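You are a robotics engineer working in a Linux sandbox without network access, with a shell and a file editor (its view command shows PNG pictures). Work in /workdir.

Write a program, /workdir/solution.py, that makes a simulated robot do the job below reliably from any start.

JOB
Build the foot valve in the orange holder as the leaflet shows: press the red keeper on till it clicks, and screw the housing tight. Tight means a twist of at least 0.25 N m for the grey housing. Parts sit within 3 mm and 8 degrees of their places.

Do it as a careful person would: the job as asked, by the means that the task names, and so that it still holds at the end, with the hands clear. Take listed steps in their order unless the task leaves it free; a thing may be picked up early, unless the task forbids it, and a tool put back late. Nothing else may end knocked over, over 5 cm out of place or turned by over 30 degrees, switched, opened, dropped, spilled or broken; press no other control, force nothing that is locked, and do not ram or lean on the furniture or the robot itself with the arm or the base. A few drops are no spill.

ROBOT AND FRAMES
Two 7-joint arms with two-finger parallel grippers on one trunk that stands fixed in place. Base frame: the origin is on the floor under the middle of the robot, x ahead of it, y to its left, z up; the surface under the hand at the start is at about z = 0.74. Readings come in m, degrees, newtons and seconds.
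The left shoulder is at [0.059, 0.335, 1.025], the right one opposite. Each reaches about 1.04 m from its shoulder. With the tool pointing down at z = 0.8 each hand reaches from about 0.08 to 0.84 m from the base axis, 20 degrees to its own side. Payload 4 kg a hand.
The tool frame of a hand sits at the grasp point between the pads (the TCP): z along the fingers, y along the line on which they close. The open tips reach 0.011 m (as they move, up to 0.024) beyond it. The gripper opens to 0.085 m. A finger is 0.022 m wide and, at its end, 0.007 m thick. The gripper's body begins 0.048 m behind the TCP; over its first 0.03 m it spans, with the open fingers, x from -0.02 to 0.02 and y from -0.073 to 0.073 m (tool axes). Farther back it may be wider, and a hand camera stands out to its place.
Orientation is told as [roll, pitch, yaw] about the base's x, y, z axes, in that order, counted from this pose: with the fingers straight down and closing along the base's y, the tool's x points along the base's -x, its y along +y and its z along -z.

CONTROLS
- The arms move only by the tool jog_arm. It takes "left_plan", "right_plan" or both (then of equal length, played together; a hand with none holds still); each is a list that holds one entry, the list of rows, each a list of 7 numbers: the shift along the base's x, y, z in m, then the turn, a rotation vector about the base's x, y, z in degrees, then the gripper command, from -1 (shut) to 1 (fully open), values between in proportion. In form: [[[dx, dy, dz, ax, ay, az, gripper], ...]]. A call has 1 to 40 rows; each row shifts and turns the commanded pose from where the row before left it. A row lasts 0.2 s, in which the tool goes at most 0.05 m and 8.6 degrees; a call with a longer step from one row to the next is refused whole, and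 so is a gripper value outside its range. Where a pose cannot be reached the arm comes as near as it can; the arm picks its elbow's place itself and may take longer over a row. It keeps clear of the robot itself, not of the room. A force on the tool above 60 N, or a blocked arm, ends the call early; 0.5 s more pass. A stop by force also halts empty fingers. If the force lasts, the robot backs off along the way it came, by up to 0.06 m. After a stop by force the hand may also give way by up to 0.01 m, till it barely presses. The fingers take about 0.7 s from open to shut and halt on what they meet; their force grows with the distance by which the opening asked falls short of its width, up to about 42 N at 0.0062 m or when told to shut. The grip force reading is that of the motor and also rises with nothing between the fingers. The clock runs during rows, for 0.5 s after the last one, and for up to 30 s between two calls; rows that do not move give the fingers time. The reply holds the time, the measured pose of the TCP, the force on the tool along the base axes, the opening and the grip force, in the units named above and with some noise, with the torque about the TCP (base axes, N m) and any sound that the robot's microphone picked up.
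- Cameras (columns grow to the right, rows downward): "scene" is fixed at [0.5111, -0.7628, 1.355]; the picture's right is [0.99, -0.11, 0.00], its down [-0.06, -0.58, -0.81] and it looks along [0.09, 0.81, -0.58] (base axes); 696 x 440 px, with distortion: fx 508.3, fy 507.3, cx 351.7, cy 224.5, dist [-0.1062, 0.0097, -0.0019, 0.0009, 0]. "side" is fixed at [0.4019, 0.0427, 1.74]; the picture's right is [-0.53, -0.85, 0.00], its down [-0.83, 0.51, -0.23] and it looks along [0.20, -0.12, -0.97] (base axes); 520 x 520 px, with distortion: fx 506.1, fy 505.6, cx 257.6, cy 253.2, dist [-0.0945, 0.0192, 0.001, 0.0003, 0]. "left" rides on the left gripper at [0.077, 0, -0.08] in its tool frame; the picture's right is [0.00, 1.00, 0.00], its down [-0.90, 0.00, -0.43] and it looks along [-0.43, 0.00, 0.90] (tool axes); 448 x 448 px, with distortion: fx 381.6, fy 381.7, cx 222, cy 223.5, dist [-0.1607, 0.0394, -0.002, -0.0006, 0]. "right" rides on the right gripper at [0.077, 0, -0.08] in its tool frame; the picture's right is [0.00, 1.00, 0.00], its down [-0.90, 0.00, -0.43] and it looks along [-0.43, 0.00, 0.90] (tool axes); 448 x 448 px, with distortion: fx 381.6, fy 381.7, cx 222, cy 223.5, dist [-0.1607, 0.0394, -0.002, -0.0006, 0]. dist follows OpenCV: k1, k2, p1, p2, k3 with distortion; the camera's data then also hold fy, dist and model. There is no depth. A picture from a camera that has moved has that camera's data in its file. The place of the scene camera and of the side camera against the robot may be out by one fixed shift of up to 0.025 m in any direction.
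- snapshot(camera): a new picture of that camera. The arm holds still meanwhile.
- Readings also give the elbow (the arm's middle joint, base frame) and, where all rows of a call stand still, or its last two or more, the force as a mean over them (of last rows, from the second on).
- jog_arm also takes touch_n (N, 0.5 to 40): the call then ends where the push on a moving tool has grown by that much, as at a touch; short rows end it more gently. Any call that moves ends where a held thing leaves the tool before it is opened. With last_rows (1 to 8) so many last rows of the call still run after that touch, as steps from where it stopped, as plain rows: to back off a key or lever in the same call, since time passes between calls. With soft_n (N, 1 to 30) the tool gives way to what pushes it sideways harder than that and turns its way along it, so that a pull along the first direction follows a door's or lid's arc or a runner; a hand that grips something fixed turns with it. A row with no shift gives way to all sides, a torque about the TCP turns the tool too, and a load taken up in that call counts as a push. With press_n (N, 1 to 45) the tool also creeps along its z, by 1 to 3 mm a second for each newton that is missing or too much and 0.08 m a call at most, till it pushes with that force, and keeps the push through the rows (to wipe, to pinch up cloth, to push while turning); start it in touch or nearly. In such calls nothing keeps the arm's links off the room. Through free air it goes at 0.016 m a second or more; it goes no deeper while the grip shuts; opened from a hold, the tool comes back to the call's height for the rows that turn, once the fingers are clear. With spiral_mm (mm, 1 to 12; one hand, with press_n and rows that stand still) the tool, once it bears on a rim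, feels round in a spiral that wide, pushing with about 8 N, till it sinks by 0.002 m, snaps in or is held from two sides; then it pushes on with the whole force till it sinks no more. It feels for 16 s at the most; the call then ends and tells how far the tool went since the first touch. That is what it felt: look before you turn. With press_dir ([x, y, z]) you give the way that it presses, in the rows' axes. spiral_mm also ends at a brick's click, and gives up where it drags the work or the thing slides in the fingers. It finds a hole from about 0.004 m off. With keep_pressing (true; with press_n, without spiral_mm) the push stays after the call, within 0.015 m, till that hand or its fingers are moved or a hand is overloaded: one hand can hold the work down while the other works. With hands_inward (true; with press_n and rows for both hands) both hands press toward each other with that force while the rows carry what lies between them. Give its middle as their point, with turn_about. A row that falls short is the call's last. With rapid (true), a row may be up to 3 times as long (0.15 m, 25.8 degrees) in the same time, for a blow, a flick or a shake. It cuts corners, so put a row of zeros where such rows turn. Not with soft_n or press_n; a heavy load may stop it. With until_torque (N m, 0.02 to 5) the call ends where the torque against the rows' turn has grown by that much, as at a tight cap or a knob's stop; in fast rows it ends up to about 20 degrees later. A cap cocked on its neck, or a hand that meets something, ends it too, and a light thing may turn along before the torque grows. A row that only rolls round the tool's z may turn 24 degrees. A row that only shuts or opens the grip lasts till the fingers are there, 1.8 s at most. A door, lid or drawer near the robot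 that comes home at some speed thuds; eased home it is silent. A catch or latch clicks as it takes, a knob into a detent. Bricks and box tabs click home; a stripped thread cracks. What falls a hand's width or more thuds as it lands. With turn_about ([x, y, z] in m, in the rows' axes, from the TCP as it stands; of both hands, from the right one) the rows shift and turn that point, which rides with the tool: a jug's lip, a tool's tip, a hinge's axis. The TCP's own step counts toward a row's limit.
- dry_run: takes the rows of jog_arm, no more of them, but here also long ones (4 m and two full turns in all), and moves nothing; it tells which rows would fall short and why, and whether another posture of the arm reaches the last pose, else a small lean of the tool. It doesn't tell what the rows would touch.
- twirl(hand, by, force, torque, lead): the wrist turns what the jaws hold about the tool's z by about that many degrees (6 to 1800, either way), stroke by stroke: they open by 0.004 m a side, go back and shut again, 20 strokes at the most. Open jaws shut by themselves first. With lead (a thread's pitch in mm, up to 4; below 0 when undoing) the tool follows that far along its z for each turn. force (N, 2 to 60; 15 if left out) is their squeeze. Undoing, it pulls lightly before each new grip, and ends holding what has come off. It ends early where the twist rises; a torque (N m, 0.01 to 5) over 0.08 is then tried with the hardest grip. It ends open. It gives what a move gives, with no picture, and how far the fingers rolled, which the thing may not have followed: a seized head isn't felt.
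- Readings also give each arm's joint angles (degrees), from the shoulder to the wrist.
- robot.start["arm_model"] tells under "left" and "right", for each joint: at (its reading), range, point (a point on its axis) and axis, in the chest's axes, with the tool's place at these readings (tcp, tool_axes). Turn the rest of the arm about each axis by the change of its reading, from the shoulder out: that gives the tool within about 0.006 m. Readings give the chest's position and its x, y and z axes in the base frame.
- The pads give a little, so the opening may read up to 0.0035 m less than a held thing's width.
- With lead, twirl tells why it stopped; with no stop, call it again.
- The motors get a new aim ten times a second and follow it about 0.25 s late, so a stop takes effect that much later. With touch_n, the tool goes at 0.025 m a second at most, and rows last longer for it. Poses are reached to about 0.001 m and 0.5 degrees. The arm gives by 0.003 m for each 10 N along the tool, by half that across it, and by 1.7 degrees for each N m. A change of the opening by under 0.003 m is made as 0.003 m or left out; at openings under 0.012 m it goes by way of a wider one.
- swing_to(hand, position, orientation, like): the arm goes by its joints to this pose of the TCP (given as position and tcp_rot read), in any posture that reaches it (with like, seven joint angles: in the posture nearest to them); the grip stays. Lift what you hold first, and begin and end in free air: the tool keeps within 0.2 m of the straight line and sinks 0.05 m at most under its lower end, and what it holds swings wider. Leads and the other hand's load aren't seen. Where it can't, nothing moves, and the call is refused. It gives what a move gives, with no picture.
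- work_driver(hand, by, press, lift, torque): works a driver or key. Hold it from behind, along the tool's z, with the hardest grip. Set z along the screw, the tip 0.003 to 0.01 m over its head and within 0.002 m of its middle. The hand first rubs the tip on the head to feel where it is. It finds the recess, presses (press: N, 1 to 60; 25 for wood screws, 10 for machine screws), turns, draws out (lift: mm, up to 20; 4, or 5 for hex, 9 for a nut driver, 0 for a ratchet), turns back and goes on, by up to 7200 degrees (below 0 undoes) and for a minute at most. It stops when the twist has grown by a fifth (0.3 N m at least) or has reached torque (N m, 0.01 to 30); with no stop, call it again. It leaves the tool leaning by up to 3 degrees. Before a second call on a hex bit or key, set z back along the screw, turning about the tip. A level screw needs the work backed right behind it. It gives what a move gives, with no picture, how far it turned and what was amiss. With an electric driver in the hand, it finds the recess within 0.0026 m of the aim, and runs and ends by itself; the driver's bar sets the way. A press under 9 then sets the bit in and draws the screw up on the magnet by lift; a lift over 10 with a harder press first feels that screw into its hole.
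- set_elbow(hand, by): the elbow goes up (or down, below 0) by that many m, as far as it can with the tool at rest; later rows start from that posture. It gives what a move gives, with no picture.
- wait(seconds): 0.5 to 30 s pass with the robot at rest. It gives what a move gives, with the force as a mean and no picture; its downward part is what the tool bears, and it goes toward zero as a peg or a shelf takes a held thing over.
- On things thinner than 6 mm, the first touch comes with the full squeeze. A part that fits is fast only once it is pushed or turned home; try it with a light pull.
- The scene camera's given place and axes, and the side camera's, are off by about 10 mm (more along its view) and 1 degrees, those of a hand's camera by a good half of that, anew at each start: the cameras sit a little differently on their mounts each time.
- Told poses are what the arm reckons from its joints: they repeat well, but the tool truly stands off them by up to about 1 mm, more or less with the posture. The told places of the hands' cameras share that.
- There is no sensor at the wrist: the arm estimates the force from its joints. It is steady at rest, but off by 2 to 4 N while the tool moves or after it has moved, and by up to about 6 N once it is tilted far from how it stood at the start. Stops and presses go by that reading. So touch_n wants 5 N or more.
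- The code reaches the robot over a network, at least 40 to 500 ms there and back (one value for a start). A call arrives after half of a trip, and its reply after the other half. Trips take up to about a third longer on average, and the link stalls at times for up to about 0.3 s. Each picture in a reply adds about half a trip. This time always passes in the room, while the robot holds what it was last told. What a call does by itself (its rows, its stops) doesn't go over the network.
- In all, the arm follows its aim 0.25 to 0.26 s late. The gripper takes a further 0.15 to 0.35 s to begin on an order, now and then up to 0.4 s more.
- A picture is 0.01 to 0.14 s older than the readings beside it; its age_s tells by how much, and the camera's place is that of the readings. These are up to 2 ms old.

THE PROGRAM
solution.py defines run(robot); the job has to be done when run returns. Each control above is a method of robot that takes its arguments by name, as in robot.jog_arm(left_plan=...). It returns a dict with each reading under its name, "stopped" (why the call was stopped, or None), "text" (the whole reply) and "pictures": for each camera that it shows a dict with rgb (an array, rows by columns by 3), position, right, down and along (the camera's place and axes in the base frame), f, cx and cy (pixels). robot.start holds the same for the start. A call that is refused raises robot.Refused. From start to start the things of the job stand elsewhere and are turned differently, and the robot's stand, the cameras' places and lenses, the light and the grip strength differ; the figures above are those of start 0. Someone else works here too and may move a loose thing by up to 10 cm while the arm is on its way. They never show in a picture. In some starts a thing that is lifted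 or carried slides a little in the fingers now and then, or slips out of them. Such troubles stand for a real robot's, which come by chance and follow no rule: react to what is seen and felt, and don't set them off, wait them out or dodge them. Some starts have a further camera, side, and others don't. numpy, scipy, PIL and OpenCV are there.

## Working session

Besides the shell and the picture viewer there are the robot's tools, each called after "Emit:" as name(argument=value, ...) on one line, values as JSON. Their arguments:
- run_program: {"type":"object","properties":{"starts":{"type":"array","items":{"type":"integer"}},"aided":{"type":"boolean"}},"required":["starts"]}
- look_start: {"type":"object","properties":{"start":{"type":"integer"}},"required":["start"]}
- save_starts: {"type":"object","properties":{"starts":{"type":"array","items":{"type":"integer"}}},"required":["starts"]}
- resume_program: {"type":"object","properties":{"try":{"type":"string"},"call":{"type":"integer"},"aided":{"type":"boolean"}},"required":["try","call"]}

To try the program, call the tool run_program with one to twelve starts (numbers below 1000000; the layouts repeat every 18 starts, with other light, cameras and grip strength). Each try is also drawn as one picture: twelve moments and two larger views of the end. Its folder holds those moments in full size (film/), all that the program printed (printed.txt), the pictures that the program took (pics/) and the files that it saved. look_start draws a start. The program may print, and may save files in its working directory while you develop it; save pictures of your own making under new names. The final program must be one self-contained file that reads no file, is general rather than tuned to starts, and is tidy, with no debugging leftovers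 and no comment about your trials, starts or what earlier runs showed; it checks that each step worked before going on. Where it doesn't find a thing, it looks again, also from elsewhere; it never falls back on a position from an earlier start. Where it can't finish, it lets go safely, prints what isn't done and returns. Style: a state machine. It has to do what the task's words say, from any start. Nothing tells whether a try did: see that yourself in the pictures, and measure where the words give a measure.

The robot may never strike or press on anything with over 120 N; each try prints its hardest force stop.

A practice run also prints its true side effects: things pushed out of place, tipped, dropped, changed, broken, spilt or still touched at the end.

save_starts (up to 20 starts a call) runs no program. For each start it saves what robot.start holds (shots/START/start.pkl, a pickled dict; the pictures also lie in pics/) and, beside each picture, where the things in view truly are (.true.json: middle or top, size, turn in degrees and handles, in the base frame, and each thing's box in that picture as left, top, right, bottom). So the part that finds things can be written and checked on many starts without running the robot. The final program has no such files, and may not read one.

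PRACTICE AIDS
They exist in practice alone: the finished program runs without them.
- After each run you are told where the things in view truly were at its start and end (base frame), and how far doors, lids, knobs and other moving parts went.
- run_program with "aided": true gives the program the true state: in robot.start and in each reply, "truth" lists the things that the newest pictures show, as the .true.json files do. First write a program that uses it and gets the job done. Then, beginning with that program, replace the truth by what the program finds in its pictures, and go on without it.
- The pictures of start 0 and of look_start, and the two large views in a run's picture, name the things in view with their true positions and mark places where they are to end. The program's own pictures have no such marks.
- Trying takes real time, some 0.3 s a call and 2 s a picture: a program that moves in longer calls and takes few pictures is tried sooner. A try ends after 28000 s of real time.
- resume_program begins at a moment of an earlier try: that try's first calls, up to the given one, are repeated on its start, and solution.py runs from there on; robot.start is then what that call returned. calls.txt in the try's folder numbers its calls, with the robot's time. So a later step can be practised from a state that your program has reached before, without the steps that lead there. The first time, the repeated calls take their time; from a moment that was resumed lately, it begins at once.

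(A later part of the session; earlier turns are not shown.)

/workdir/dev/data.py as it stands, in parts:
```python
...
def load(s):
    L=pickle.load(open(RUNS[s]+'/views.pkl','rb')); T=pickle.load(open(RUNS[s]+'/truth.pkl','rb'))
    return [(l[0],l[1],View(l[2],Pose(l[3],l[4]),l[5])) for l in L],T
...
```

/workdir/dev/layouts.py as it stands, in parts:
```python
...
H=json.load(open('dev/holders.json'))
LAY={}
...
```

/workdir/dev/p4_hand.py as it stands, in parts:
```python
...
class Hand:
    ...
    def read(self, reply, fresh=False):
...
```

```bash
cd /workdir; cat dev/p2_vision.py dev/p3_fit.py
```

```text
# ---------------------------------------------------------------- pictures

CAMERA_MOUNT = Pose([0.077, 0, -0.08], np.array([[0, -0.9028, -0.43], [1, 0, 0], [0, -0.43, 0.9028]]))


def ramp(x, low, high):
    return np.clip((x - low) / (high - low), 0, 1)


def sample(image, uv):
    """Bilinear reading of an image at an array (n, m, 2) of pixel places."""
    uv = uv.astype(np.float32)
    return cv2.remap(image, uv[..., 0], uv[..., 1], cv2.INTER_LINEAR, borderMode=cv2.BORDER_REPLICATE)


class View:
    """A hand camera's picture, with its colours told relative to the table's."""

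    def __init__(self, picture, tool, opening, mount=CAMERA_MOUNT):
        self.tool, self.opening, self.mount = tool, opening, mount
        self.focal = np.array([picture['f'], picture.get('fy', picture['f'])])
        self.centre = np.array([picture['cx'], picture['cy']])
        self.dist = np.array(picture.get('dist', np.zeros(5)), float)
        self.rgb = np.asarray(picture['rgb'])[..., :3]
        self.size = np.array(self.rgb.shape[1::-1])
        rgb = cv2.GaussianBlur(self.rgb.astype(np.float32), (0, 0), 0.7)
        red, green, blue = np.moveaxis(rgb, 2, 0)
        wood = (red > 1.15 * blue) & (red < 1.4 * green) & (green > 45) & (green > 1.08 * blue)
        table = np.median(rgb[wood] if wood.any() else rgb.reshape(-1, 3), axis=0) + 1
        relative = rgb / table
        red, green, blue = np.moveaxis(np.log(relative + 0.06), 2, 0)
        self.light, self.cool, self.ruddy = relative.mean(2), blue - (red + green) / 2, red - green
        opponent = np.array([[1 / 3, -0.75, 1.5], [1 / 3, -0.75, -1.5], [1 / 3, 1.5, 0]])
        self.tones = (relative @ opponent).astype(np.float32)
        self.gain = 1 / (cv2.GaussianBlur(self.light, (0, 0), 12)[..., None] + 0.25)
        self.cache = {}

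    @property
    def camera(self):
        return self.tool @ self.mount

    def remounted(self, mount):
        other = copy.copy(self)
        other.mount = mount
        return other

    def mask(self, colour):
        if colour not in self.cache:
            self.cache[colour] = COLOURS[colour](self).astype(np.float32)
        return self.cache[colour]

    def slopes(self, colour, blur):
        """The change per pixel of the three tones and of the colour's mask, rightward and downward."""
        if (colour, blur) not in self.cache:
            image = cv2.GaussianBlur(np.dstack([self.tones, self.mask(colour)]), (0, 0), blur - 0.4)
            scale = blur * np.dstack([self.gain] * 3 + [np.ones_like(self.gain)])
            self.cache[colour, blur] = [scale * slope for slope in np.gradient(image, axis=(1, 0))]
        return self.cache[colour, blur]

    def project(self, points):
        local = self.camera.inverse()(points)
        flat = np.clip(local[..., :2] / np.maximum(local[..., 2:], 1e-3), -1.3, 1.3)
        k1, k2, p1, p2, k3 = self.dist
        x, y, r2 = flat[..., 0], flat[..., 1], (flat ** 2).sum(-1)
        radial = 1 + r2 * (k1 + r2 * (k2 + r2 * k3))
        bent = np.stack([x * radial + 2 * p1 * x * y + p2 * (r2 + 2 * x * x),
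                         y * radial + p1 * (r2 + 2 * y * y) + 2 * p2 * x * y], -1)
        return bent * self.focal + self.centre

    def ray(self, uv):
        flat = (np.reshape(uv, (-1, 1, 2)) - self.centre) / self.focal
        flat = cv2.undistortPoints(flat, np.eye(3), self.dist).reshape(-1, 2)
        return np.c_[flat, np.ones(len(flat))] @ self.camera.R.T

    def at_height(self, uv, z):
        """Where the rays through the pixels meet the level z."""
        rays = self.ray(uv)
        return self.camera.p + rays * ((z - self.camera.p[2]) / np.minimum(rays[:, 2], -0.05))[:, None]

    def shows(self, points, margin=3):
        """Which points lie in the picture, and not behind the fingers."""
        uv = self.project(points)
        seen = ((uv > margin) & (uv < self.size - margin)).all(-1)
        eye, half, tip = self.mount.p, self.opening / 2, fingertip(self.opening)
        rays = self.tool.inverse()(points) - eye
        rays = np.where(np.abs(rays) < 1e-9, 1e-9, rays)
        boxes = [([-0.0118, half - 0.0008, tip - 0.04], [0.0118, half + 0.008, tip + 0.0008]),
                 ([-0.0100, half + 0.0050, tip - 0.04], [0.0100, half + 0.016, tip - 0.002]),
                 ([-0.0200, half - 0.0020, -0.05], [0.0200, half + 0.05, tip - 0.032])]
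        for box, side in itertools.product(boxes, (1, -1)):
            cuts = (np.array(box)[:, None] * [1, side, 1] - eye) / rays
            enter, leave = cuts.min(0).max(-1), cuts.max(0).min(-1)
            seen &= ~((enter < leave) & (enter < 1))
        return seen


# ---------------------------------------------------------------- fitting shapes to pictures

COLOURS = {
    'orange': lambda v: ramp(v.ruddy, 0.3, 0.6),
    'red': lambda v: ramp(v.ruddy, 0.4, 0.8),
    'blue': lambda v: ramp(v.cool, 0.45, 0.85),
    'grey': lambda v: ramp(v.cool, 0.15, 0.4) * ramp(v.cool, 1.0, 0.8),
    'white': lambda v: ramp(v.cool, 0.08, 0.28) * ramp(v.cool, 0.8, 0.6) * ramp(v.light, 0.3, 0.55),
    'steel': lambda v: ramp(v.cool, 0.06, 0.26) * ramp(v.cool, 0.8, 0.6),
    'black': lambda v: ramp(v.light, 0.55, 0.35) * ramp(v.cool - v.light, -0.58, -0.32) * ramp(v.cool, 0.8, 0.6),
    'brass': lambda v: ramp(0.9 * np.maximum(v.light - 1.1, 0) - v.cool, 0.17, 0.38) * ramp(v.ruddy, 0.5, 0.3),
}


class Trace:
    """The edges that a view should show of a part, and how well the picture bears them out."""

    def __init__(self, view, part, pose, cover=()):
        self.view, self.colour, self.pose, self.shape = view, part.colour, pose, part.shape
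        shape, eye = part.shape, view.camera.p
        sight = unit(shape.middle(pose) - eye)
        self.cover = [(other.shape, at.inverse()) for other, at in cover
                      if np.linalg.norm(np.cross(other.shape.middle(at) - eye, sight)) < other.shape.bulk + shape.bulk]
        index, border = shape.edges(pose.inverse()(eye))
        seen = self.visible(pose(shape.middles[index]))
        self.seen = seen.mean() if len(seen) else 0.0
        index, self.border = index[seen], border[seen]
        self.points = shape.middles[index]
        self.uv = view.project(pose(self.points))
        along = view.project(pose(self.points + 0.1 * MM * shape.tangents[index])) - self.uv
        outward = view.project(pose(self.points + 0.1 * MM * shape.outward[index])) - self.uv
        self.normals = unit(along)[:, ::-1] * [1, -1]
        self.normals *= np.where((self.normals * outward).sum(1, keepdims=True) < 0, -1, 1)
        self.weights = np.linalg.norm(along, axis=1) * shape.lengths[index] / (0.1 * MM)

    def visible(self, points):
        seen = self.view.shows(points)
        for shape, local in self.cover:
            seen &= ~shape.blocks(local(points), unit(local(self.view.camera.p) - local(points)))
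        return seen

    def evidence(self, shifts, blur):
        """For each edge piece and each of its shifts: the contrast, and the likeness to that edge."""
        du, dv = (sample(slope, self.uv[:, None] + shifts) for slope in self.view.slopes(self.colour, blur))
        nu, nv = self.normals.T[:, :, None, None]
        across, along = du * nu + dv * nv, dv * nu - du * nv
        contrast = np.linalg.norm(across[..., :3], axis=2) - 0.5 * np.linalg.norm(along[..., :3], axis=2)
        contrast = np.maximum(contrast, 0)
        step = np.maximum(-across[..., 3] - 0.5 * np.abs(along[..., 3]), 0)
        return contrast, 0.6 * (contrast / (contrast + 0.04) + self.border[:, None] * step / (step + 0.1))

    def skin(self):
        """Where the shape's visible surface lies in the picture, and each spot's share of it."""
        points = self.pose(self.shape.skin)
        sight = unit(self.view.camera.p - points)
        share = ((self.shape.skin_normals @ self.pose.R.T) * sight).sum(1)
        seen = np.flatnonzero(share > 0.2)
        lifted = self.shape.skin[seen] + 0.3 * MM * self.shape.skin_normals[seen]
        seen = seen[~self.shape.blocks(lifted, sight[seen] @ self.pose.R) & self.visible(points[seen])]
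        return self.view.project(points[seen]), share[seen]

    def scores(self, shifts, blur):
        """For each shift of the whole shape: its edges found, and its colour in it but not round it."""
        uv, share = self.skin()
        if self.border.sum() < 5 or len(uv) < 3:
            return np.zeros(len(shifts))
        mask = self.view.mask(self.colour)
        evidence = self.evidence(shifts, blur)[1]
        outline = np.average(evidence[self.border], axis=0, weights=self.weights[self.border])
        inner = self.weights * ~self.border
        details = inner @ (evidence - 0.15) / max(self.weights[self.border].sum(), inner.sum() / 1.5)
        fill = np.average(sample(mask, uv[:, None] + shifts), axis=0, weights=share)
        around = (self.uv + (2.5 + blur) * self.normals)[self.border]
        spill = np.average(sample(mask, around[:, None] + shifts), axis=0, weights=self.weights[self.border])
        return outline + details + 0.5 * (fill - spill)

    def score(self):
        return self.scores(np.zeros((1, 2)), 1.0)[0]

    def search(self, reach, normal):
        """The best score within reach (m), and the pose slid there in the plane with that normal."""
        view, middle = self.view, self.shape.middle(self.pose)
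        pixels = reach * view.focal[0] / np.linalg.norm(middle - view.camera.p)
        line = np.linspace(-pixels, pixels, 2 * min(10, math.ceil(pixels / 1.5)) + 1)
        shifts = np.array([shift for shift in itertools.product(line, line) if np.hypot(*shift) <= pixels])
        scores = self.scores(shifts, 1.0 if line[1] - line[0] < 2 else 2.0)
        ray = view.ray(view.project(middle) + shifts[scores.argmax()])[0]
        found = view.camera.p + ray * ((middle - view.camera.p) @ normal) / (ray @ normal)
        return scores.max(), self.pose.moved(found - middle)

    def match(self, window):
        """Seek each edge piece along its normal: where it is found, and with what weight."""
        offsets = np.linspace(-window, window, 41)
        contrast, evidence = self.evidence(offsets[:, None] * self.normals[:, None], 1.0)
        best = (evidence * (1 - 0.3 * (offsets / window) ** 2)).argmax(1)
        rows = np.arange(len(best))
        for _ in range(round(30 / window)):
            nearby = np.clip(best[:, None] + [0, -1, 1], 0, len(offsets) - 1)
            best = nearby[rows, contrast[rows[:, None], nearby].argmax(1)]
        peaked = (best > 0) & (best < len(offsets) - 1)
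        return self.uv + offsets[best, None] * self.normals, peaked * evidence[rows, best] ** 2 * self.weights


def adjust(spreads, scene, windows=(4, 2.5, 1.5), traces=None):
    """Find the unknowns for which the scene's parts lie best on the pictures' edges.

    scene(unknowns) lists (view, part, pose, cover); each unknown is expected within its spread of
    zero. Traces that are known to lie on their edges may be given to start from.
    """
    spreads = np.array(spreads, float)
    x = np.zeros(len(spreads))
    for window in windows:
        traces = traces or [Trace(*item) for item in scene(x * spreads)]
        used = [k for k, trace in enumerate(traces) if len(trace.uv)]
        if not used:
            break
        found, weights = zip(*(traces[k].match(window) for k in used))
        weights = np.concatenate(weights) * 0.3

        def misses(at):
            items = scene(at * spreads)
            return np.concatenate([
                ((items[k][0].project(items[k][2](traces[k].points)) - uv) * traces[k].normals).sum(1)
                for k, uv in zip(used, found)])

        miss = misses(x)
        slopes = np.stack([(misses(x + 1e-3 * e) - miss) / 1e-3 for e in np.eye(len(x))], 1)
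        step, trust = np.zeros(len(x)), weights
        for _ in range(8):
            step = -np.linalg.solve(slopes.T @ (trust[:, None] * slopes) + np.eye(len(x)),
                                    slopes.T @ (trust * miss) + x)
            trust = weights / (1 + ((miss + slopes @ step) / (0.4 * window)) ** 2)
        x, traces = x + step, None
    return x * spreads


def refine(part, pose, views, cover=(), height=0.01, tilt=0.01):
    """Fit a pose to the views; its height and its tilt may be off by about so many mm and degrees."""
    spin = 6 if part.keyed or abs(pose.axis[2]) < 0.95 else 0.01

    def moved(x):
        return part.shape.nudged(pose, x[:3] * MM, x[3:])

    return moved(adjust([3, 3, height, tilt, tilt, spin], lambda x: [(v, part, moved(x), cover) for v in views]))


def rating(part, pose, views, cover=(), slack=0.0):
    """How well the views that take in the part's place show it there, give or take the slack."""
    traces = [Trace(view, part, pose, cover) for view in views]
    traces = [trace for trace in traces if trace.seen > 0.3]
    total = sum(trace.seen * (trace.search(slack, UP)[0] if slack else trace.score()) for trace in traces)
    return total / max(sum(trace.seen for trace in traces), 0.9)


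def patches(view, part):
    """Spots of the part's colour and size, the plainest first: their middles and long axes in the picture."""
    shape, mask = part.shape, view.mask(part.colour)
    scale = view.focal[0] / np.linalg.norm(view.at_height(view.centre, STRIP_TOP)[0] - view.camera.p)
    inner, outer = 0.018 * scale if part is O_RING else 0, shape.radius * scale
    reach = math.ceil(max(1.5 * outer, 0.6 * shape.height * scale) + 3)
    offsets = np.mgrid[-reach:reach + 1, -reach:reach + 1][::-1]
    radius = np.hypot(*offsets)
    on = (radius >= inner) & (radius <= outer)
    off = (radius <= reach) & ((radius > outer + 2) | (radius < inner - 2))
    response = cv2.filter2D(mask, -1, on / on.sum() - off / off.sum(), borderType=cv2.BORDER_REPLICATE)
    rows, columns = np.nonzero((response > 0.1) & (response >= cv2.dilate(response, np.ones((reach, reach)))))
    for k in np.argsort(-response[rows, columns]):
        spot = np.array([columns[k], rows[k]], float)
        if not view.shows(view.at_height(spot, STRIP_TOP))[0]:
            continue
        points = offsets[:, radius <= reach].T
        for _ in range(3 if shape.height > 2 * shape.radius else 1):
            weights = sample(mask, (spot + points)[None])[0] + 1e-4
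            middle = np.average(points, axis=0, weights=weights)
            spot = spot + middle * (part is not O_RING)
        yield spot, np.linalg.eigh(np.cov(points.T, aweights=weights))[1][:, 1]


def sightings(view, part, levels, allowed, cover=()):
    """Poses, the best first, in which the part may rest by what one view shows."""
    shape, found = part.shape, []
    spots = (spot for spot in patches(view, part) if allowed(view.at_height(spot[0], TABLE)[0]))
    for (spot, along), level, tilt in itertools.product(itertools.islice(spots, 4), levels, part.tilts):
        height = shape.middle(shape.resting(UP, level, tilt))[2]
        place, ahead = view.at_height([spot, spot + along], height)
        if tilt % 180:
            azimuths = heading(ahead - place) + np.arange(0, 360, 180 if shape.height > 0.04 else 45)
        else:
            azimuths = (-20, 0, 20) if part.keyed else (0,)
        found += [Trace(view, part, shape.resting(place, level, tilt, azimuth), cover).search(
            3 * MM + 0.3 * shape.radius, UP) for azimuth in azimuths]
    return [pose for score, pose in sorted(found, key=lambda item: -item[0]) if score > 0.3]


def find(part, views, levels, allowed=lambda place: True, cover=()):
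    """The resting pose that the views bear out best, and its rating."""
    shape, guesses = part.shape, []
    for view in views:
        for pose in sightings(view, part, levels[::2], allowed, cover)[:4]:
            sight = shape.middle(pose) - view.camera.p
            guesses += [pose.moved(sight * (level - shape.lowest(pose)) / sight[2]) for level in levels]
    best = 0.0, None
    guesses.sort(key=lambda pose: -rating(part, pose, views, cover, slack=1.5 * MM))
    for pose in guesses[:6]:
        pose = refine(part, pose, [v for v in views if v.shows(shape.middle(pose)[None])[0]], cover)
        score = rating(part, pose, views, cover) - 0.04 * (pose.axis[2] < 0.9)
        best = max(best, (score, pose), key=lambda item: item[0])
    return best


def calibrate(holder, views):
    """Fit the holder's pose and each hand's camera mount to that hand's views of the holder."""
    owners, traces = [], []
    for k, own in enumerate(views):
        for view in own:
            pose = holder
            for reach in (30 * MM, 6 * MM):
                pose = Trace(view, HOLDER, pose).search(reach, UP)[1]
            trace = Trace(view, HOLDER, refine(HOLDER, pose, [view], height=5))
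            if trace.seen > 0.6 and trace.score() > 0.7:
                owners.append(k)
                traces.append(trace)

    def solution(x):
        mounts = [CAMERA_MOUNT.moved(row[:3] * MM, row[3:]) for row in x[3:].reshape(-1, 6)]
        return holder.moved([*x[:2] * MM, 0], UP * x[2]), mounts

    def scene(x):
        pose, mounts = solution(x)
        return [(trace.view.remounted(mounts[k]), HOLDER, pose, ()) for k, trace in zip(owners, traces)]

    spreads = [10, 10, 5] + [6, 6, 6, 0.6, 0.6, 0.6] * len(views)
    return solution(adjust(spreads, scene, (2.5, 3, 2, 1.5), traces))


def find_leaflet(views):
    """The middle of the line on which the leaflet stands, with x pointing to its back; or None."""
    rim = [np.zeros((0, 3))]
    for view in views:
        paper = cv2.morphologyEx((view.mask('white') > 0.5).astype(np.uint8), cv2.MORPH_CLOSE, np.ones((5, 5)))
        for outline in cv2.findContours(paper, cv2.RETR_EXTERNAL, cv2.CHAIN_APPROX_NONE)[0]:
            if cv2.contourArea(outline) > 2500:
                uv = outline[:, 0]
                points = view.at_height(uv, TABLE)
                behind = sample(paper, view.project(points + 6 * MM * X)[None])[0] > 0
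                rim.append(points[behind & view.shows(points, 8) & (points[:, 0] > 0.5)])
    rim, best = np.vstack(rim), (100, None)
    for yaw in range(-45, 46) if len(rim) else ():
        axes = turn(UP, yaw)
        depth, across = (rim @ axes[:, :2]).T
        for front in np.arange(depth.min(), depth.max(), 3 * MM):
            line = across[np.abs(depth - front) < 4 * MM]
            if len(line) > best[0]:
                best = len(line), Pose(axes @ [front, np.percentile(line, [1, 99]).mean(), TABLE], axes)
    return best[1]
```

```bash
cd /workdir; cat dev/p4_hand.py dev/g1.py dev/data.py dev/lib.py; cat /tmp/f.py /tmp/c.py
```

```text
# ---------------------------------------------------------------- the arms

OPEN = 0.085
UPPER_ARM, FOREARM, WRIST = 0.42, 0.315, 0.3095
NEAREST, FARTHEST = 0.29, 0.724
EASY_POSTURE = [-10, 25, -40, 85, 15, 80, 0]
STILL = [0.0] * 6


class Setback(Exception):
    """A step has not worked out."""


def hand_boxes(closed, opened):
    """The room that a hand takes as it goes between two openings: boxes in tool axes, for y >= 0."""
    inner, outer, tip = closed / 2, opened / 2, fingertip(closed)
    return np.array([
        ([-0.011, inner, -0.020], [0.011, outer + 0.008, tip]),
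        ([-0.011, inner, -0.020], [0.011, outer + 0.014, tip - 0.004]),
        ([-0.020, inner, -0.050], [0.020, outer + 0.028, tip - 0.032]),
        ([-0.023, -1.000, -0.080], [0.023, 0.076, -0.046]),
        ([-0.050, -1.000, -0.360], [0.050, 0.055, -0.075]),
        ([-0.078, -1.000, -0.135], [0.000, 0.030, -0.088]),
        ([0.000, -1.000, -0.200], [0.108, 0.030, -0.066])])


def hand_corners(opening):
    boxes = hand_boxes(opening, opening)
    boxes[:, 0, 1] = -boxes[:, 1, 1]
    return np.array([corner for box in boxes for corner in itertools.product(*box.T)])


class Hand:
    """One arm with its gripper and camera. It keeps track of the pose that it was last told."""

    def __init__(self, robot, name):
        self.robot, self.name, self.mount = robot, name, CAMERA_MOUNT
        chest = Pose(robot.start['chest position'], np.array(robot.start['chest axes']).T)
        self.shoulder = chest(np.array(robot.start['arm_model'][name]['point'][1]))
        self.side = np.sign(self.shoulder[1])
        self.asked = OPEN
        self.read(robot.start, fresh=True)

    def read(self, reply, fresh=False):
        name = self.name
        axes = Rotation.from_euler('xyz', reply[name + '_tcp_rot'], degrees=True).as_matrix()
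        self.tool = Pose(reply[name + '_position'], axes @ POINTING_DOWN)
        self.opening, self.squeeze = reply[name + '_grip_width'], reply[name + '_finger_force']
        self.force, self.roll = np.array(reply[name + '_ft_force']), reply[name + '_joint angles'][6]
        if fresh:
            self.aim, self.readings = self.tool, 1
        return reply

    def look(self):
        picture = self.robot.snapshot(camera=self.name)['pictures'][self.name]
        return View(picture, self.tool, self.opening, self.mount)

    def angles(self, pose, roll=0.0):
        """A pose's yaw, pitch and roll, the yaw counted the way round that the wrist can go."""
        yaw, *others = Rotation.from_matrix(pose.R @ POINTING_DOWN).as_euler('ZYX', degrees=True)
        about = heading(pose.p - self.shoulder) + 180 - self.side * roll
        return np.array([about + wrap(yaw - about), *others])

    def strain(self, pose):
        """How near the pose takes the arm, elbow up, to its limits; from 1 on it is out of reach."""
        span = pose.p - WRIST * pose.axis - self.shoulder
        length = np.linalg.norm(span)
        if not NEAREST < length < FARTHEST:
            return math.inf
        slant = math.acos((length ** 2 + FOREARM ** 2 - UPPER_ARM ** 2) / (2 * length * FOREARM))
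        elbow_hinge = unit(np.array([-span[1], span[0], 0]))
        forearm = (math.cos(slant) * span + math.sin(slant) * np.cross(elbow_hinge, span)) / length
        wrist_hinge = np.cross(forearm, pose.axis)
        return max((length - 0.5) / (FARTHEST - 0.5), (0.5 - length) / (0.5 - NEAREST),
                   angle(wrist_hinge, elbow_hinge) / 105, abs(angle(forearm, pose.axis) - 68) / 46,
                   angle(wrist_hinge, -pose.R[:, 1]) / 182)

    def within_reach(self, pose):
        """The pose, shifted level toward the shoulder or away from it as far as the arm needs."""
        span = pose.p - WRIST * pose.axis - self.shoulder
        least, most = (math.sqrt(max(length ** 2 - span[2] ** 2, 0)) for length in (NEAREST, FARTHEST))
        flat = span * [1, 1, 0]
        return pose.moved(unit(flat) * np.clip(np.linalg.norm(flat), max(least, 0.15), most) - flat)

    def route(self, start, goal, level, load):
        """Poses from start to goal: up, across with the load (points in tool axes) above the level, down.

        The tool straightens up while it turns far, or the wrist would flip over.
        """
        first, last = self.angles(start, self.roll if start is self.aim else 0.0), self.angles(goal)
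        steps = math.ceil(max(np.abs(last - first).max() / 30, np.linalg.norm(goal.p - start.p) / 0.12, 1))
        poses = []
        for share in np.linspace(0, 1, steps + 1):
            turned = first + share * (last - first)
            turned[1] *= 1 - min(1, min(share, 1 - share) * abs(last[0] - first[0]) / 50)
            axes = Rotation.from_euler('ZYX', turned, degrees=True).as_matrix()
            pose = Pose(start.p + share * (goal.p - start.p), axes @ POINTING_DOWN)
            poses.append(self.within_reach(pose.moved(UP * max(0, level - pose(load)[:, 2].min()))))
        return poses + [goal]

    def rows(self, poses, step, turning):
        rows = []
        for a, b in zip([self.aim] + poses, poses):
            shift, spin = b.p - a.p, rotvec(b.R @ a.R.T)
            count = math.ceil(max(np.linalg.norm(shift) / step, np.linalg.norm(spin) / turning) - 1e-6)
            rows += [[*(shift / max(count, 1)), *(spin / max(count, 1))]] * count
        return rows

    def plan(self, rows):
        grip = float(np.clip(2 * self.asked / OPEN - 1, -1, 1))
        return {self.name + '_plan': [[[*map(float, row), grip] for row in rows]]}

    def can_follow(self, poses):
        try:
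            reply = self.robot.dry_run(**self.plan(self.rows(poses, 1, 180) or [STILL]))
        except self.robot.Refused:
            return False
        return 'fall short' not in reply['text']

    def jog(self, rows, **options):
        """Play the rows; the reply tells whether they were stopped."""
        for first in range(0, len(rows), 40):
            batch = rows[first:first + 40]
            reply = self.robot.jog_arm(**self.plan(batch), **options)
            self.read(reply, fresh=bool(reply['stopped']) or 'press_n' in options)
            if 'left the tool' in (reply['stopped'] or ''):
                raise Setback('it slipped from the fingers')
            if reply['stopped'] or 'press_n' in options:
                break
            for row in batch:
                self.aim = self.aim.moved(row[:3], row[3:])
        return reply

    def follow(self, poses, step=0.035, turning=8, **options):
        """Go through the poses. True where a touch has ended the move, as asked for with touch_n."""
        stopped = self.jog(self.rows(poses, step, turning) + [STILL], **options)['stopped']
        if stopped and 'touch_n' in options:
            return True
        miss, twist = self.tool.p - self.aim.p, rotvec(self.tool.R @ self.aim.R.T)
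        if stopped or np.linalg.norm(miss) > 4 * MM or np.linalg.norm(twist) > 3:
            self.aim, self.readings = self.tool, 1
            raise Setback(f'the {self.name} arm was held up')
        self.readings += 1
        share = max(0.15, 1 / self.readings)
        self.aim = self.aim.moved(share * miss, share * twist)
        return False

    def rise(self, height, step=0.02):
        self.follow([self.within_reach(self.aim.moved(UP * height))], step)

    def sink(self, depth, touch=7):
        """Go straight down by that much, slowly. True where the hand has met something."""
        return self.follow([self.aim.moved(-UP * depth)], 3 * MM, touch_n=touch)

    def swing(self, goal):
        """Go by the joints, through free air, to an easy posture at the goal."""
        orientation = Rotation.from_matrix(goal.R @ POINTING_DOWN).as_euler('xyz', degrees=True)
        self.read(self.robot.swing_to(hand=self.name, position=goal.p.tolist(),
                                      orientation=orientation.tolist(), like=EASY_POSTURE), fresh=True)

    def grip(self, opening):
        self.asked = min(opening, OPEN)
        self.jog([STILL] * 4)


import pickle
np.set_printoptions(precision=2,suppress=True,linewidth=160)
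LOG=[]; J=[]
_read=Hand.read
def read(s,r,fresh=False): s.joints=r[s.name+'_joint angles']; return _read(s,r,fresh)
Hand.read=read
def look(h,tag):
    r=h.robot.snapshot(camera=h.name); p=r['pictures'][h.name]
    LOG.append((tag,h.name,p,h.tool.p,h.tool.R,h.opening,h.mount.p,h.mount.R)); return r
def travel(h,goal):
    poses=h.route(h.aim,goal,.83,hand_corners(h.asked))
    if not h.can_follow(poses): print('CANNOT from',h.joints,h.angles(h.aim,h.roll),h.name,goal.p,h.angles(goal),h.strain(goal),h.robot.dry_run(**h.plan(h.rows(poses,1,180)))['text']); return False
    h.follow(poses); J.append((h.name,h.tool.p,h.angles(h.tool),h.joints)); return True
def vantage(hands,point,distance,seen):
    best=[]
    for hand,yaw,lean in itertools.product(hands,range(0,360,30),(10,0,-15,-30,-45)):
        pose=tool_pose(point,yaw,lean); cam=pose@hand.mount; pose=pose.moved(point-distance*cam.axis-cam.p)
        pose=pose.moved(cam.axis*max(0,.85-pose.p[2])/cam.axis[2]); st=hand.strain(pose)
        if st<.97 and pose.p[2]>.84 and (pose@hand.mount).p[0]<.88:
            nov=min([2]+[min(1,angle(cam.axis,(o@hand.mount).axis)/35)+min(1,np.linalg.norm(rotvec(pose.R@o.R.T))/120) for o in seen])
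            best.append((max(st,.7)-nov+abs(lean)/200,len(best),hand,pose))
    return min(best)[2:]
def run(robot):
    hs=[Hand(robot,n) for n in('left','right')]
    park=lambda h:tool_pose([.38,h.side*.42,1.0],180,0)
    T={}
    for t in robot.snapshot(camera='scene').get('truth',[]): T[t['name']]=t
    for h in hs:
        h.swing(park(h)); print(h.name,h.tool.p,robot.wait(seconds=.5)[h.name+'_joint angles'])
    for h in hs:
        for x,y in[(.41,.33),(.67,.33),(.67,.1),(.41,.1)]:
            travel(h,tool_pose([x,h.side*y,1.0],180,-25))
            for t in look(h,'survey').get('truth',[]): T[t['name']]=t
        travel(h,park(h))
    vs=[View(l[2],Pose(l[3],l[4]),l[5]) for l in LOG]; c=[]
    for v in vs:
        m=(v.mask('orange')>.5).astype(np.uint8); n,lab,st,cen=cv2.connectedComponentsWithStats(m)
        for k in range(1,n):
            if st[k,4]>300:
                s,p=Trace(v,HOLDER,'orange',Pose(v.at_height(cen[k],.755)[0]-UP*.005)).search(.008,UP); c.append((s,len(c),p.p))
    print(sorted(c)[::-1][:4]); H=max(c)[2]
    for h in hs:
        seen=[]
        for d in(.19,.19,.26,.19,.26):
            _,p=vantage([h],H,d,seen); seen.append(p)
            if travel(h,p): look(h,'holder')
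        for n,t in T.items():
            if n.split()[-1] not in 'strainer seat disc flange spring o-ring keeper housing'.split() or (t['centre'][1]>0.02)!=(h.side>0): continue
            seen=[]
            for d in(.21,.21):
                _,p=vantage([h],np.array(t['centre']),d,seen); seen.append(p)
                if travel(h,p): look(h,n)
        travel(h,park(h))
    pickle.dump(LOG,open('views.pkl','wb')); pickle.dump(T,open('truth.pkl','wb'))
    pickle.dump(J,open('joints.pkl','wb'))
exec(open('/workdir/dev/lib.py').read())
np.set_printoptions(precision=2,suppress=True,linewidth=160)
RUNS={}
for d in sorted(glob.glob('/workdir/runs/02[1-9]_start*')):
    if os.path.exists(d+'/truth.pkl'): RUNS[int(d.split('start')[1])]=d
def load(s):
    L=pickle.load(open(RUNS[s]+'/views.pkl','rb')); T=pickle.load(open(RUNS[s]+'/truth.pkl','rb'))
    return [(l[0],l[1],View(l[2],Pose(l[3],l[4]),l[5])) for l in L],T
CAL=pickle.load(open('/workdir/dev/calib.pkl','rb'))
def cload(s):
    V,T=load(s); p,R,ms=CAL[s]
    return [(t,h,v.remounted(Pose(*ms[h=='right']))) for t,h,v in V],T,Pose(p,R)
def tname(T,part): return [n for n in T if n.endswith(part.name)][0]
import pickle,sys,glob,json,os
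_src=''.join(open('/workdir/dev/'+f).read() for f in sorted(os.listdir('/workdir/dev')) if f[0]=='p' and f[1].isdigit() and f.endswith('.py'))
exec(compile(_src,'solution_src','exec'))
def rot_of(rpy): return Rotation.from_euler('xyz',rpy,degrees=True).as_matrix()@POINTING_DOWN
def overlay(view,items,half=80,sc=4,centre=None,flip=False):
    c=view.project(items[0][1](np.array([0,0,items[0][0].height/2]))) if centre is None else np.array(centre)
    M=np.array([[sc,0,-(c[0]-half)*sc],[0,sc,-(c[1]-half)*sc]],float); n=int(2*half*sc)
    im=cv2.warpAffine(np.ascontiguousarray(view.rgb[...,::-1]),M,(n,n),flags=cv2.INTER_CUBIC)
    for shape,pose in items:
        idx,border=shape.edges(pose.inverse()(view.camera.p)); P=pose(shape.middles[idx])
        ok=view.shows(P); uv=view.project(P)@M[:,:2].T+M[:,2]
        for q,b,o in zip(uv,border,ok):
            if o: cv2.circle(im,(int(round(q[0])),int(round(q[1]))),1,(0,255,0) if b else (255,0,255),-1)
    return im[::-1,::-1].copy() if flip else im
def grid(ims,cols,size=None):
    if size: ims=[cv2.resize(i,(size,size),interpolation=cv2.INTER_AREA) for i in ims]
    H=max(i.shape[0] for i in ims); W=max(i.shape[1] for i in ims); rows=(len(ims)+cols-1)//cols
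    M=np.zeros((rows*H,cols*W,3),np.uint8)
    for k,i in enumerate(ims): M[k//cols*H:k//cols*H+i.shape[0],k%cols*W:k%cols*W+i.shape[1]]=i
    return M
exec(open('dev/data.py').read())
import time
LEV=[TABLE,STRIP_TOP,BOBBIN_TOP,PLATE_TOP]
for s in (list(map(int,sys.argv[1:])) or sorted(RUNS)):
    V,T,H=cload(s); sv=[v for t,h,v in V if t=='survey']; t0=time.time()
    Lf=find_leaflet(sv); known={HOLDER:H}
    def allowed(p):
        q=Lf.inverse()(p); r=np.abs(H.inverse()(p))[:2]-[.035,.045]; return (q[0]<0 or abs(q[1])>.33) and p[0]>.27 and abs(p[1])<.55 and np.linalg.norm(r)>.008
    for part in sorted(PARTS,key=lambda p:-p.shape.bulk):
        n=tname(T,part); c=np.array(T[n]['centre']); o=''
        for views in (sv,[v for t,h,v in V if t==n]):
            t0=time.time(); sc,p=find(part,views,LEV,allowed,[(a,b) for a,b in known.items() if a is not part])
            if p is None: o+=f' | NONE({len(views)})'; continue
            known[part]=p
            e=(part.shape.middle(p)-c)*1e3; tilt=angle(p.axis,UP); da=wrap(heading(p.axis)-T[n]['yaw']) if tilt>45 else (wrap(heading(p.R[:,0])-30-T[n]['yaw'],60) if part.keyed else 0)
            bad=np.abs(e).max()>2.5 or abs(tilt-T[n]['tilt'])>5 and part is not SPRING or abs(wrap(da,180))>3 and part is HOUSING
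            o+=f' | {sc:.2f} {np.round(e,1)} tilt {tilt:.0f} da {da:.0f} n{sum(v.shows(c[None])[0] for v in views)} {time.time()-t0:.1f}s'+(' BAD' if bad else '')
        print('%-9s'%part.name,s,o,flush=True)
exec(open('dev/data.py').read())
import time
C={}
for s in sorted(RUNS):
    V,T=load(s); t0=time.time()
    sv=[v for t,h,v in V if t=='survey']
    sc,H=max((find(HOLDER,[v],[PLATE_TOP]) for v in sv),key=lambda i:i[0]); t1=time.time()
    H2,ms=calibrate(H,[[v for t,h,v in V if h==n and t in('holder','survey')] for n in('left','right')])
    res=[]
    for t,h,v in V:
        if t=='holder':
            v=v.remounted(ms[h=='right']); p=refine(HOLDER,H2,[v]); res.append(np.linalg.norm(p.p-H2.p)*1e3)
    print(s,round(sc,2),H2.p*1e3,'yaw %.1f'%heading(H2.R[:,0]),*[(m.p-CAMERA_MOUNT.p)*1e3 for m in ms],*[rotvec(m.R@CAMERA_MOUNT.R.T) for m in ms],np.round(res,1),'t %.1f %.1f'%(t1-t0,time.time()-t1))
    C[s]=(H2.p,H2.R,[(m.p,m.R) for m in ms])
pickle.dump(C,open('dev/calib.pkl','wb'))
```

```bash
cd /workdir; cat dev/layouts.py; ls shots/0 shots/0/pics; python - <<'E'
import json,glob
f=sorted(glob.glob('shots/0/pics/*scene*.true.json'))[0]
d=json.load(open(f))
print(type(d))
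for t in (d if isinstance(d,list) else d.get('things',d)): print(t)
E
ls runs | tail -30
```

```text
import json,glob,pickle,numpy as np,cv2,math
H=json.load(open('dev/holders.json'))
LAY={}
for s in range(18):
    T={}
    for f in glob.glob(f'shots/{s}/pics/*.true.json'):
        for t in json.load(open(f))['things']: T[t['name']]=t
    LAY[s]=T
if __name__=='__main__':
    ims=[]
    for s,T in LAY.items():
        im=np.full((300,420,3),255,np.uint8)
        P=lambda x,y:(int(210-y*400),int(300-(x-0.25)*400))
        for sy in(.335,-.335): cv2.circle(im,P(.059,sy),int(.715*400),(200,200,200),1)
        cv2.circle(im,P(*H[str(s)]),14,(0,128,255),2)
        for n,t in T.items():
            c=t['centre']; a=math.radians(t['yaw']); u=np.array([math.cos(a),math.sin(a)]); v=np.array([-u[1],u[0]])
            col={'blue':(255,0,0),'stem':(150,150,150),'rubb':(0,0,0),'bras':(0,180,220),'stee':(0,160,0),'blac':(0,0,0),'red ':(0,0,255),'grey':(100,100,100)}.get(n[:4],(100,160,200))
            if 'strip' in n or 'housing' in n:
                l,w=(t['size'][0],t['size'][1]) if 'strip' in n else (.085,.051)
                pts=np.array([P(*(np.array(c[:2])+u*l/2*i+v*w/2*j)) for i,j in[(1,1),(1,-1),(-1,-1),(-1,1)]]); cv2.polylines(im,[pts],True,col,1)
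                if 'housing' in n: cv2.circle(im,P(*(np.array(c[:2])+u*.042)),3,col,-1)
            else: cv2.circle(im,P(*c[:2]),max(2,int(t['size'][0]*200)),col,1)
        st=pickle.load(open(f'shots/{s}/start.pkl','rb'))
        cv2.putText(im,f"{s} n={len(T)} {'side' if 'side' in st['pictures'] else ''}",(3,14),0,.5,(0,0,0),1); cv2.rectangle(im,(0,0),(419,299),(0,0,0),1); ims.append(im)
        print(s,st['left_position'],st['right_position'],st['left_tcp_rot'],st['right_tcp_rot'],st['chest position'],np.round(st['pictures']['scene']['position'],2), st['left_grip_width'])
    M=np.vstack([np.hstack((ims+[ims[0]*0]*2)[i*4:i*4+4]) for i in range(5)]); cv2.imwrite('/tmp/a.png',M)
shots/0:
pics
start.pkl

shots/0/pics:
000_left.json
000_left.png
000_left.true.json
000_right.json
000_right.png
000_right.true.json
000_scene.json
000_scene.png
000_scene.true.json
000_side.json
000_side.png
000_side.true.json
<class 'dict'>
{'name': 'blue strainer', 'centre': [0.503, -0.02, 0.769], 'size': [0.049, 0.049, 0.058], 'yaw': 80.0, 'tilt': 0, 'foot_top_z': [0.74, 0.798], 'box': [292, 221, 320, 259]}
{'name': 'stemmed seat', 'centre': [0.798, -0.114, 0.764], 'size': [0.033, 0.033, 0.048], 'yaw': 73.0, 'tilt': 0, 'foot_top_z': [0.74, 0.788], 'box': [465, 254, 485, 281]}
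{'name': 'rubber disc', 'centre': [0.592, 0.197, 0.761], 'size': [0.031, 0.031, 0.005], 'yaw': -88.0, 'tilt': 0, 'foot_top_z': [0.759, 0.764], 'box': [336, 175, 351, 185]}
{'name': 'brass flange', 'centre': [0.718, 0.003, 0.764], 'size': [0.027, 0.027, 0.01], 'yaw': -89.0, 'tilt': 0, 'foot_top_z': [0.759, 0.769], 'box': [411, 224, 426, 234]}
{'name': 'steel spring', 'centre': [0.613, -0.216, 0.747], 'size': [0.012, 0.012, 0.015], 'yaw': -152.0, 'tilt': 0, 'foot_top_z': [0.74, 0.755], 'box': [377, 317, 385, 328]}
{'name': 'black o-ring', 'centre': [0.59, 0.271, 0.761], 'size': [0.048, 0.048, 0.004], 'yaw': -88.0, 'tilt': 0, 'foot_top_z': [0.759, 0.762], 'box': [329, 158, 350, 169]}
{'name': 'red keeper', 'centre': [0.719, -0.107, 0.764], 'size': [0.017, 0.017, 0.01], 'yaw': -89.0, 'tilt': 0, 'foot_top_z': [0.759, 0.769], 'box': [427, 260, 437, 271]}
{'name': 'grey housing', 'centre': [0.758, -0.338, 0.766], 'size': [0.051, 0.051, 0.085], 'yaw': 47.0, 'tilt': 90, 'foot_top_z': [0.74, 0.791], 'box': [466, 339, 521, 404]}
{'name': 'short bobbin strip', 'centre': [0.591, 0.234, 0.751], 'size': [0.15, 0.06, 0.022], 'yaw': -88.0, 'tilt': 0, 'foot_top_z': [0.74, 0.762], 'box': [325, 159, 359, 198]}
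{'name': 'long bobbin strip', 'centre': [0.719, -0.052, 0.751], 'size': [0.165, 0.06, 0.022], 'yaw': -89.0, 'tilt': 0, 'foot_top_z': [0.74, 0.762], 'box': [399, 225, 451, 287]}
016_start0
016_start1
016_start2
016_start4
017_start3
018_start3
019_start3
020_start6
020_start8
021_start18
021_start19
021_start20
021_start21
021_start22
021_start23
021_start24
021_start25
021_start26
022_start18
022_start21
022_start23
022_start24
022_start27
022_start28
022_start29
022_start30
022_start31
022_start32
022_start33
022_start34
```

View /workdir/start0/pics/000_scene.png

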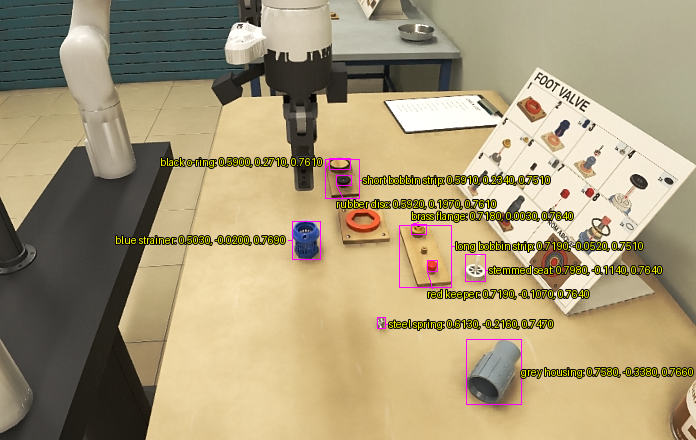

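```bash
cd /workdir; python dev/layouts.py > /dev/null; python - <<'E'
import sys; sys.argv=['x']
exec(open('dev/layouts.py').read().split("if __name__")[0])
for s,T in LAY.items():
    print(s,np.round(H[str(s)],3),' '.join(f"{n.split()[-1][:3]}({t['centre'][0]:.2f},{t['centre'][1]:.2f}"+(f",t{t['tilt']}" if t['tilt']>5 else '')+(f",y{t['yaw']:.0f}" if t['tilt']>5 or 'strip' in n else '')+')' for n,t in T.items()))
E
```

```text
0 [0.62  0.049] str(0.50,-0.02) sea(0.80,-0.11) dis(0.59,0.20) fla(0.72,0.00) spr(0.61,-0.22) o-r(0.59,0.27) kee(0.72,-0.11) hou(0.76,-0.34,t90,y47) str(0.59,0.23,y-88) str(0.72,-0.05,y-89)
1 [ 0.52  -0.053] str(0.39,-0.08) sea(0.69,-0.15) dis(0.55,0.13) fla(0.61,-0.12) spr(0.46,-0.27) o-r(0.53,0.20) kee(0.58,-0.23) hou(0.41,-0.38,t90,y-41) str(0.54,0.17,y-76) str(0.59,-0.18,y-106)
2 [0.517 0.055] str(0.67,0.15) sea(0.35,-0.00) dis(0.49,0.19) fla(0.63,-0.05) spr(0.55,-0.06) o-r(0.52,0.26) kee(0.68,-0.15) hou(0.49,-0.21,t90,y118) str(0.51,0.22,y-108) str(0.66,-0.10,y-64)
3 [0.558 0.047] str(0.59,0.20) sea(0.50,-0.21) dis(0.69,0.21) fla(0.65,-0.09) spr(0.61,-0.28) o-r(0.70,0.29) kee(0.58,-0.17) hou(0.44,-0.07,t90,y-173) str(0.62,-0.13,y-127) str(0.70,0.25,y-93) lea(0.86,0.00)
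4 [ 0.618 -0.06 ] str(0.73,-0.03) sea(0.57,-0.44) dis(0.65,0.07) fla(0.67,-0.20) spr(0.57,0.09) o-r(0.63,0.15) kee(0.66,-0.31) hou(0.40,-0.16,t90,y64) str(0.64,0.11,y-80) str(0.67,-0.26,y-96) lea(0.93,0.06)
5 [0.565 0.059] str(0.68,0.03) sea(0.57,-0.15) dis(0.63,0.17) fla(0.65,-0.06) spr(0.70,-0.12) o-r(0.68,0.23) kee(0.68,-0.16) hou(0.43,-0.03,t90,y-151) str(0.66,0.20,y-126) str(0.66,-0.11,y-71)
6 [0.66  0.053] str(0.58,-0.01) sea(0.68,-0.26) dis(0.72,0.24) fla(0.71,-0.06) spr(0.84,0.12) o-r(0.74,0.32) kee(0.68,-0.17) hou(0.85,-0.01,t90,y-89) str(0.70,-0.11,y-103) str(0.73,0.28,y-103)
7 [ 0.518 -0.013] str(0.59,0.09) sea(0.64,-0.42) dis(0.58,0.19) fla(0.59,-0.14) spr(0.54,-0.32) o-r(0.61,0.26) kee(0.64,-0.24) hou(0.48,-0.17,t90,y-71) str(0.59,0.22,y-113) str(0.61,-0.19,y-68) lea(0.85,0.13)
8 [0.62  0.134] str(0.58,0.03) sea(0.58,0.37) dis(0.68,0.31) fla(0.70,0.05) spr(0.65,-0.05,t90,y88) o-r(0.69,0.38) kee(0.70,-0.06) hou(0.46,0.08,t90,y152) str(0.68,0.35,y-101) str(0.70,-0.01,y-93)
9 [0.619 0.037] str(0.78,-0.12) sea(0.74,0.10) dis(0.69,0.18) fla(0.69,-0.05) spr(0.62,-0.13) o-r(0.69,0.26) kee(0.68,-0.16) hou(0.54,-0.35,t90,y-85) str(0.69,0.22,y-92) str(0.68,-0.11,y-93)
10 [0.622 0.046] str(0.58,0.34) sea(0.59,0.16) dis(0.71,0.12) fla(0.75,-0.10) spr(0.75,-0.00) o-r(0.70,0.20) kee(0.71,-0.20) hou(0.54,-0.11,t90,y-178) str(0.73,-0.15,y-114) str(0.71,0.16,y-81) lea(0.93,0.15)
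11 [0.566 0.058] str(0.64,0.33) sea(0.62,-0.33) dis(0.54,0.24) fla(0.56,-0.12) spr(0.60,0.21) o-r(0.50,0.30) kee(0.59,-0.22) hou(0.43,-0.13,t90,y79) str(0.52,0.27,y-58) str(0.57,-0.17,y-77) lea(0.84,-0.03)
12 [0.564 0.039] str(0.43,0.06) sea(0.53,0.18) dis(0.65,0.23) fla(0.65,-0.13) spr(0.71,-0.05) o-r(0.66,0.30) kee(0.62,-0.23) hou(0.70,-0.35,t90,y177) str(0.63,-0.18,y-103) str(0.66,0.26,y-97)
13 [ 0.514 -0.003] str(0.39,-0.03) sea(0.62,-0.02) dis(0.59,0.13) fla(0.60,-0.16) spr(0.57,-0.36) o-r(0.57,0.20) kee(0.63,-0.27) hou(0.44,-0.15,t90,y78) str(0.62,-0.21,y-71) str(0.58,0.17,y-79)
14 [0.614 0.152] str(0.51,0.30) sea(0.75,0.11) dis(0.71,0.23) fla(0.61,0.01) spr(0.76,0.05) o-r(0.72,0.30) kee(0.56,-0.08) hou(0.75,-0.04,t90,y-117) str(0.59,-0.03,y-120) str(0.71,0.27,y-93)
15 [0.617 0.103] str(0.50,0.28) sea(0.53,-0.02) dis(0.71,0.16) fla(0.61,-0.01) spr(0.64,-0.26) o-r(0.68,0.23) kee(0.60,-0.12) hou(0.75,-0.18,t90,y124) str(0.70,0.19,y-66) str(0.61,-0.06,y-92) lea(0.90,0.14)
16 [0.618 0.   ] str(0.48,0.06) sea(0.40,-0.15) dis(0.61,0.19) fla(0.67,-0.10) spr(0.73,-0.17,t180,y52) o-r(0.61,0.26) kee(0.67,-0.21) hou(0.49,-0.06,t90,y77) str(0.61,0.22,y-86) str(0.67,-0.16,y-90) lea(0.88,0.07)
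17 [0.611 0.09 ] str(0.46,0.12) sea(0.72,0.00) dis(0.61,0.23) fla(0.65,-0.04) spr(0.74,0.08) o-r(0.62,0.30) kee(0.64,-0.15) hou(0.47,-0.04,t90,y29) str(0.62,0.27,y-98) str(0.65,-0.09,y-95)
```

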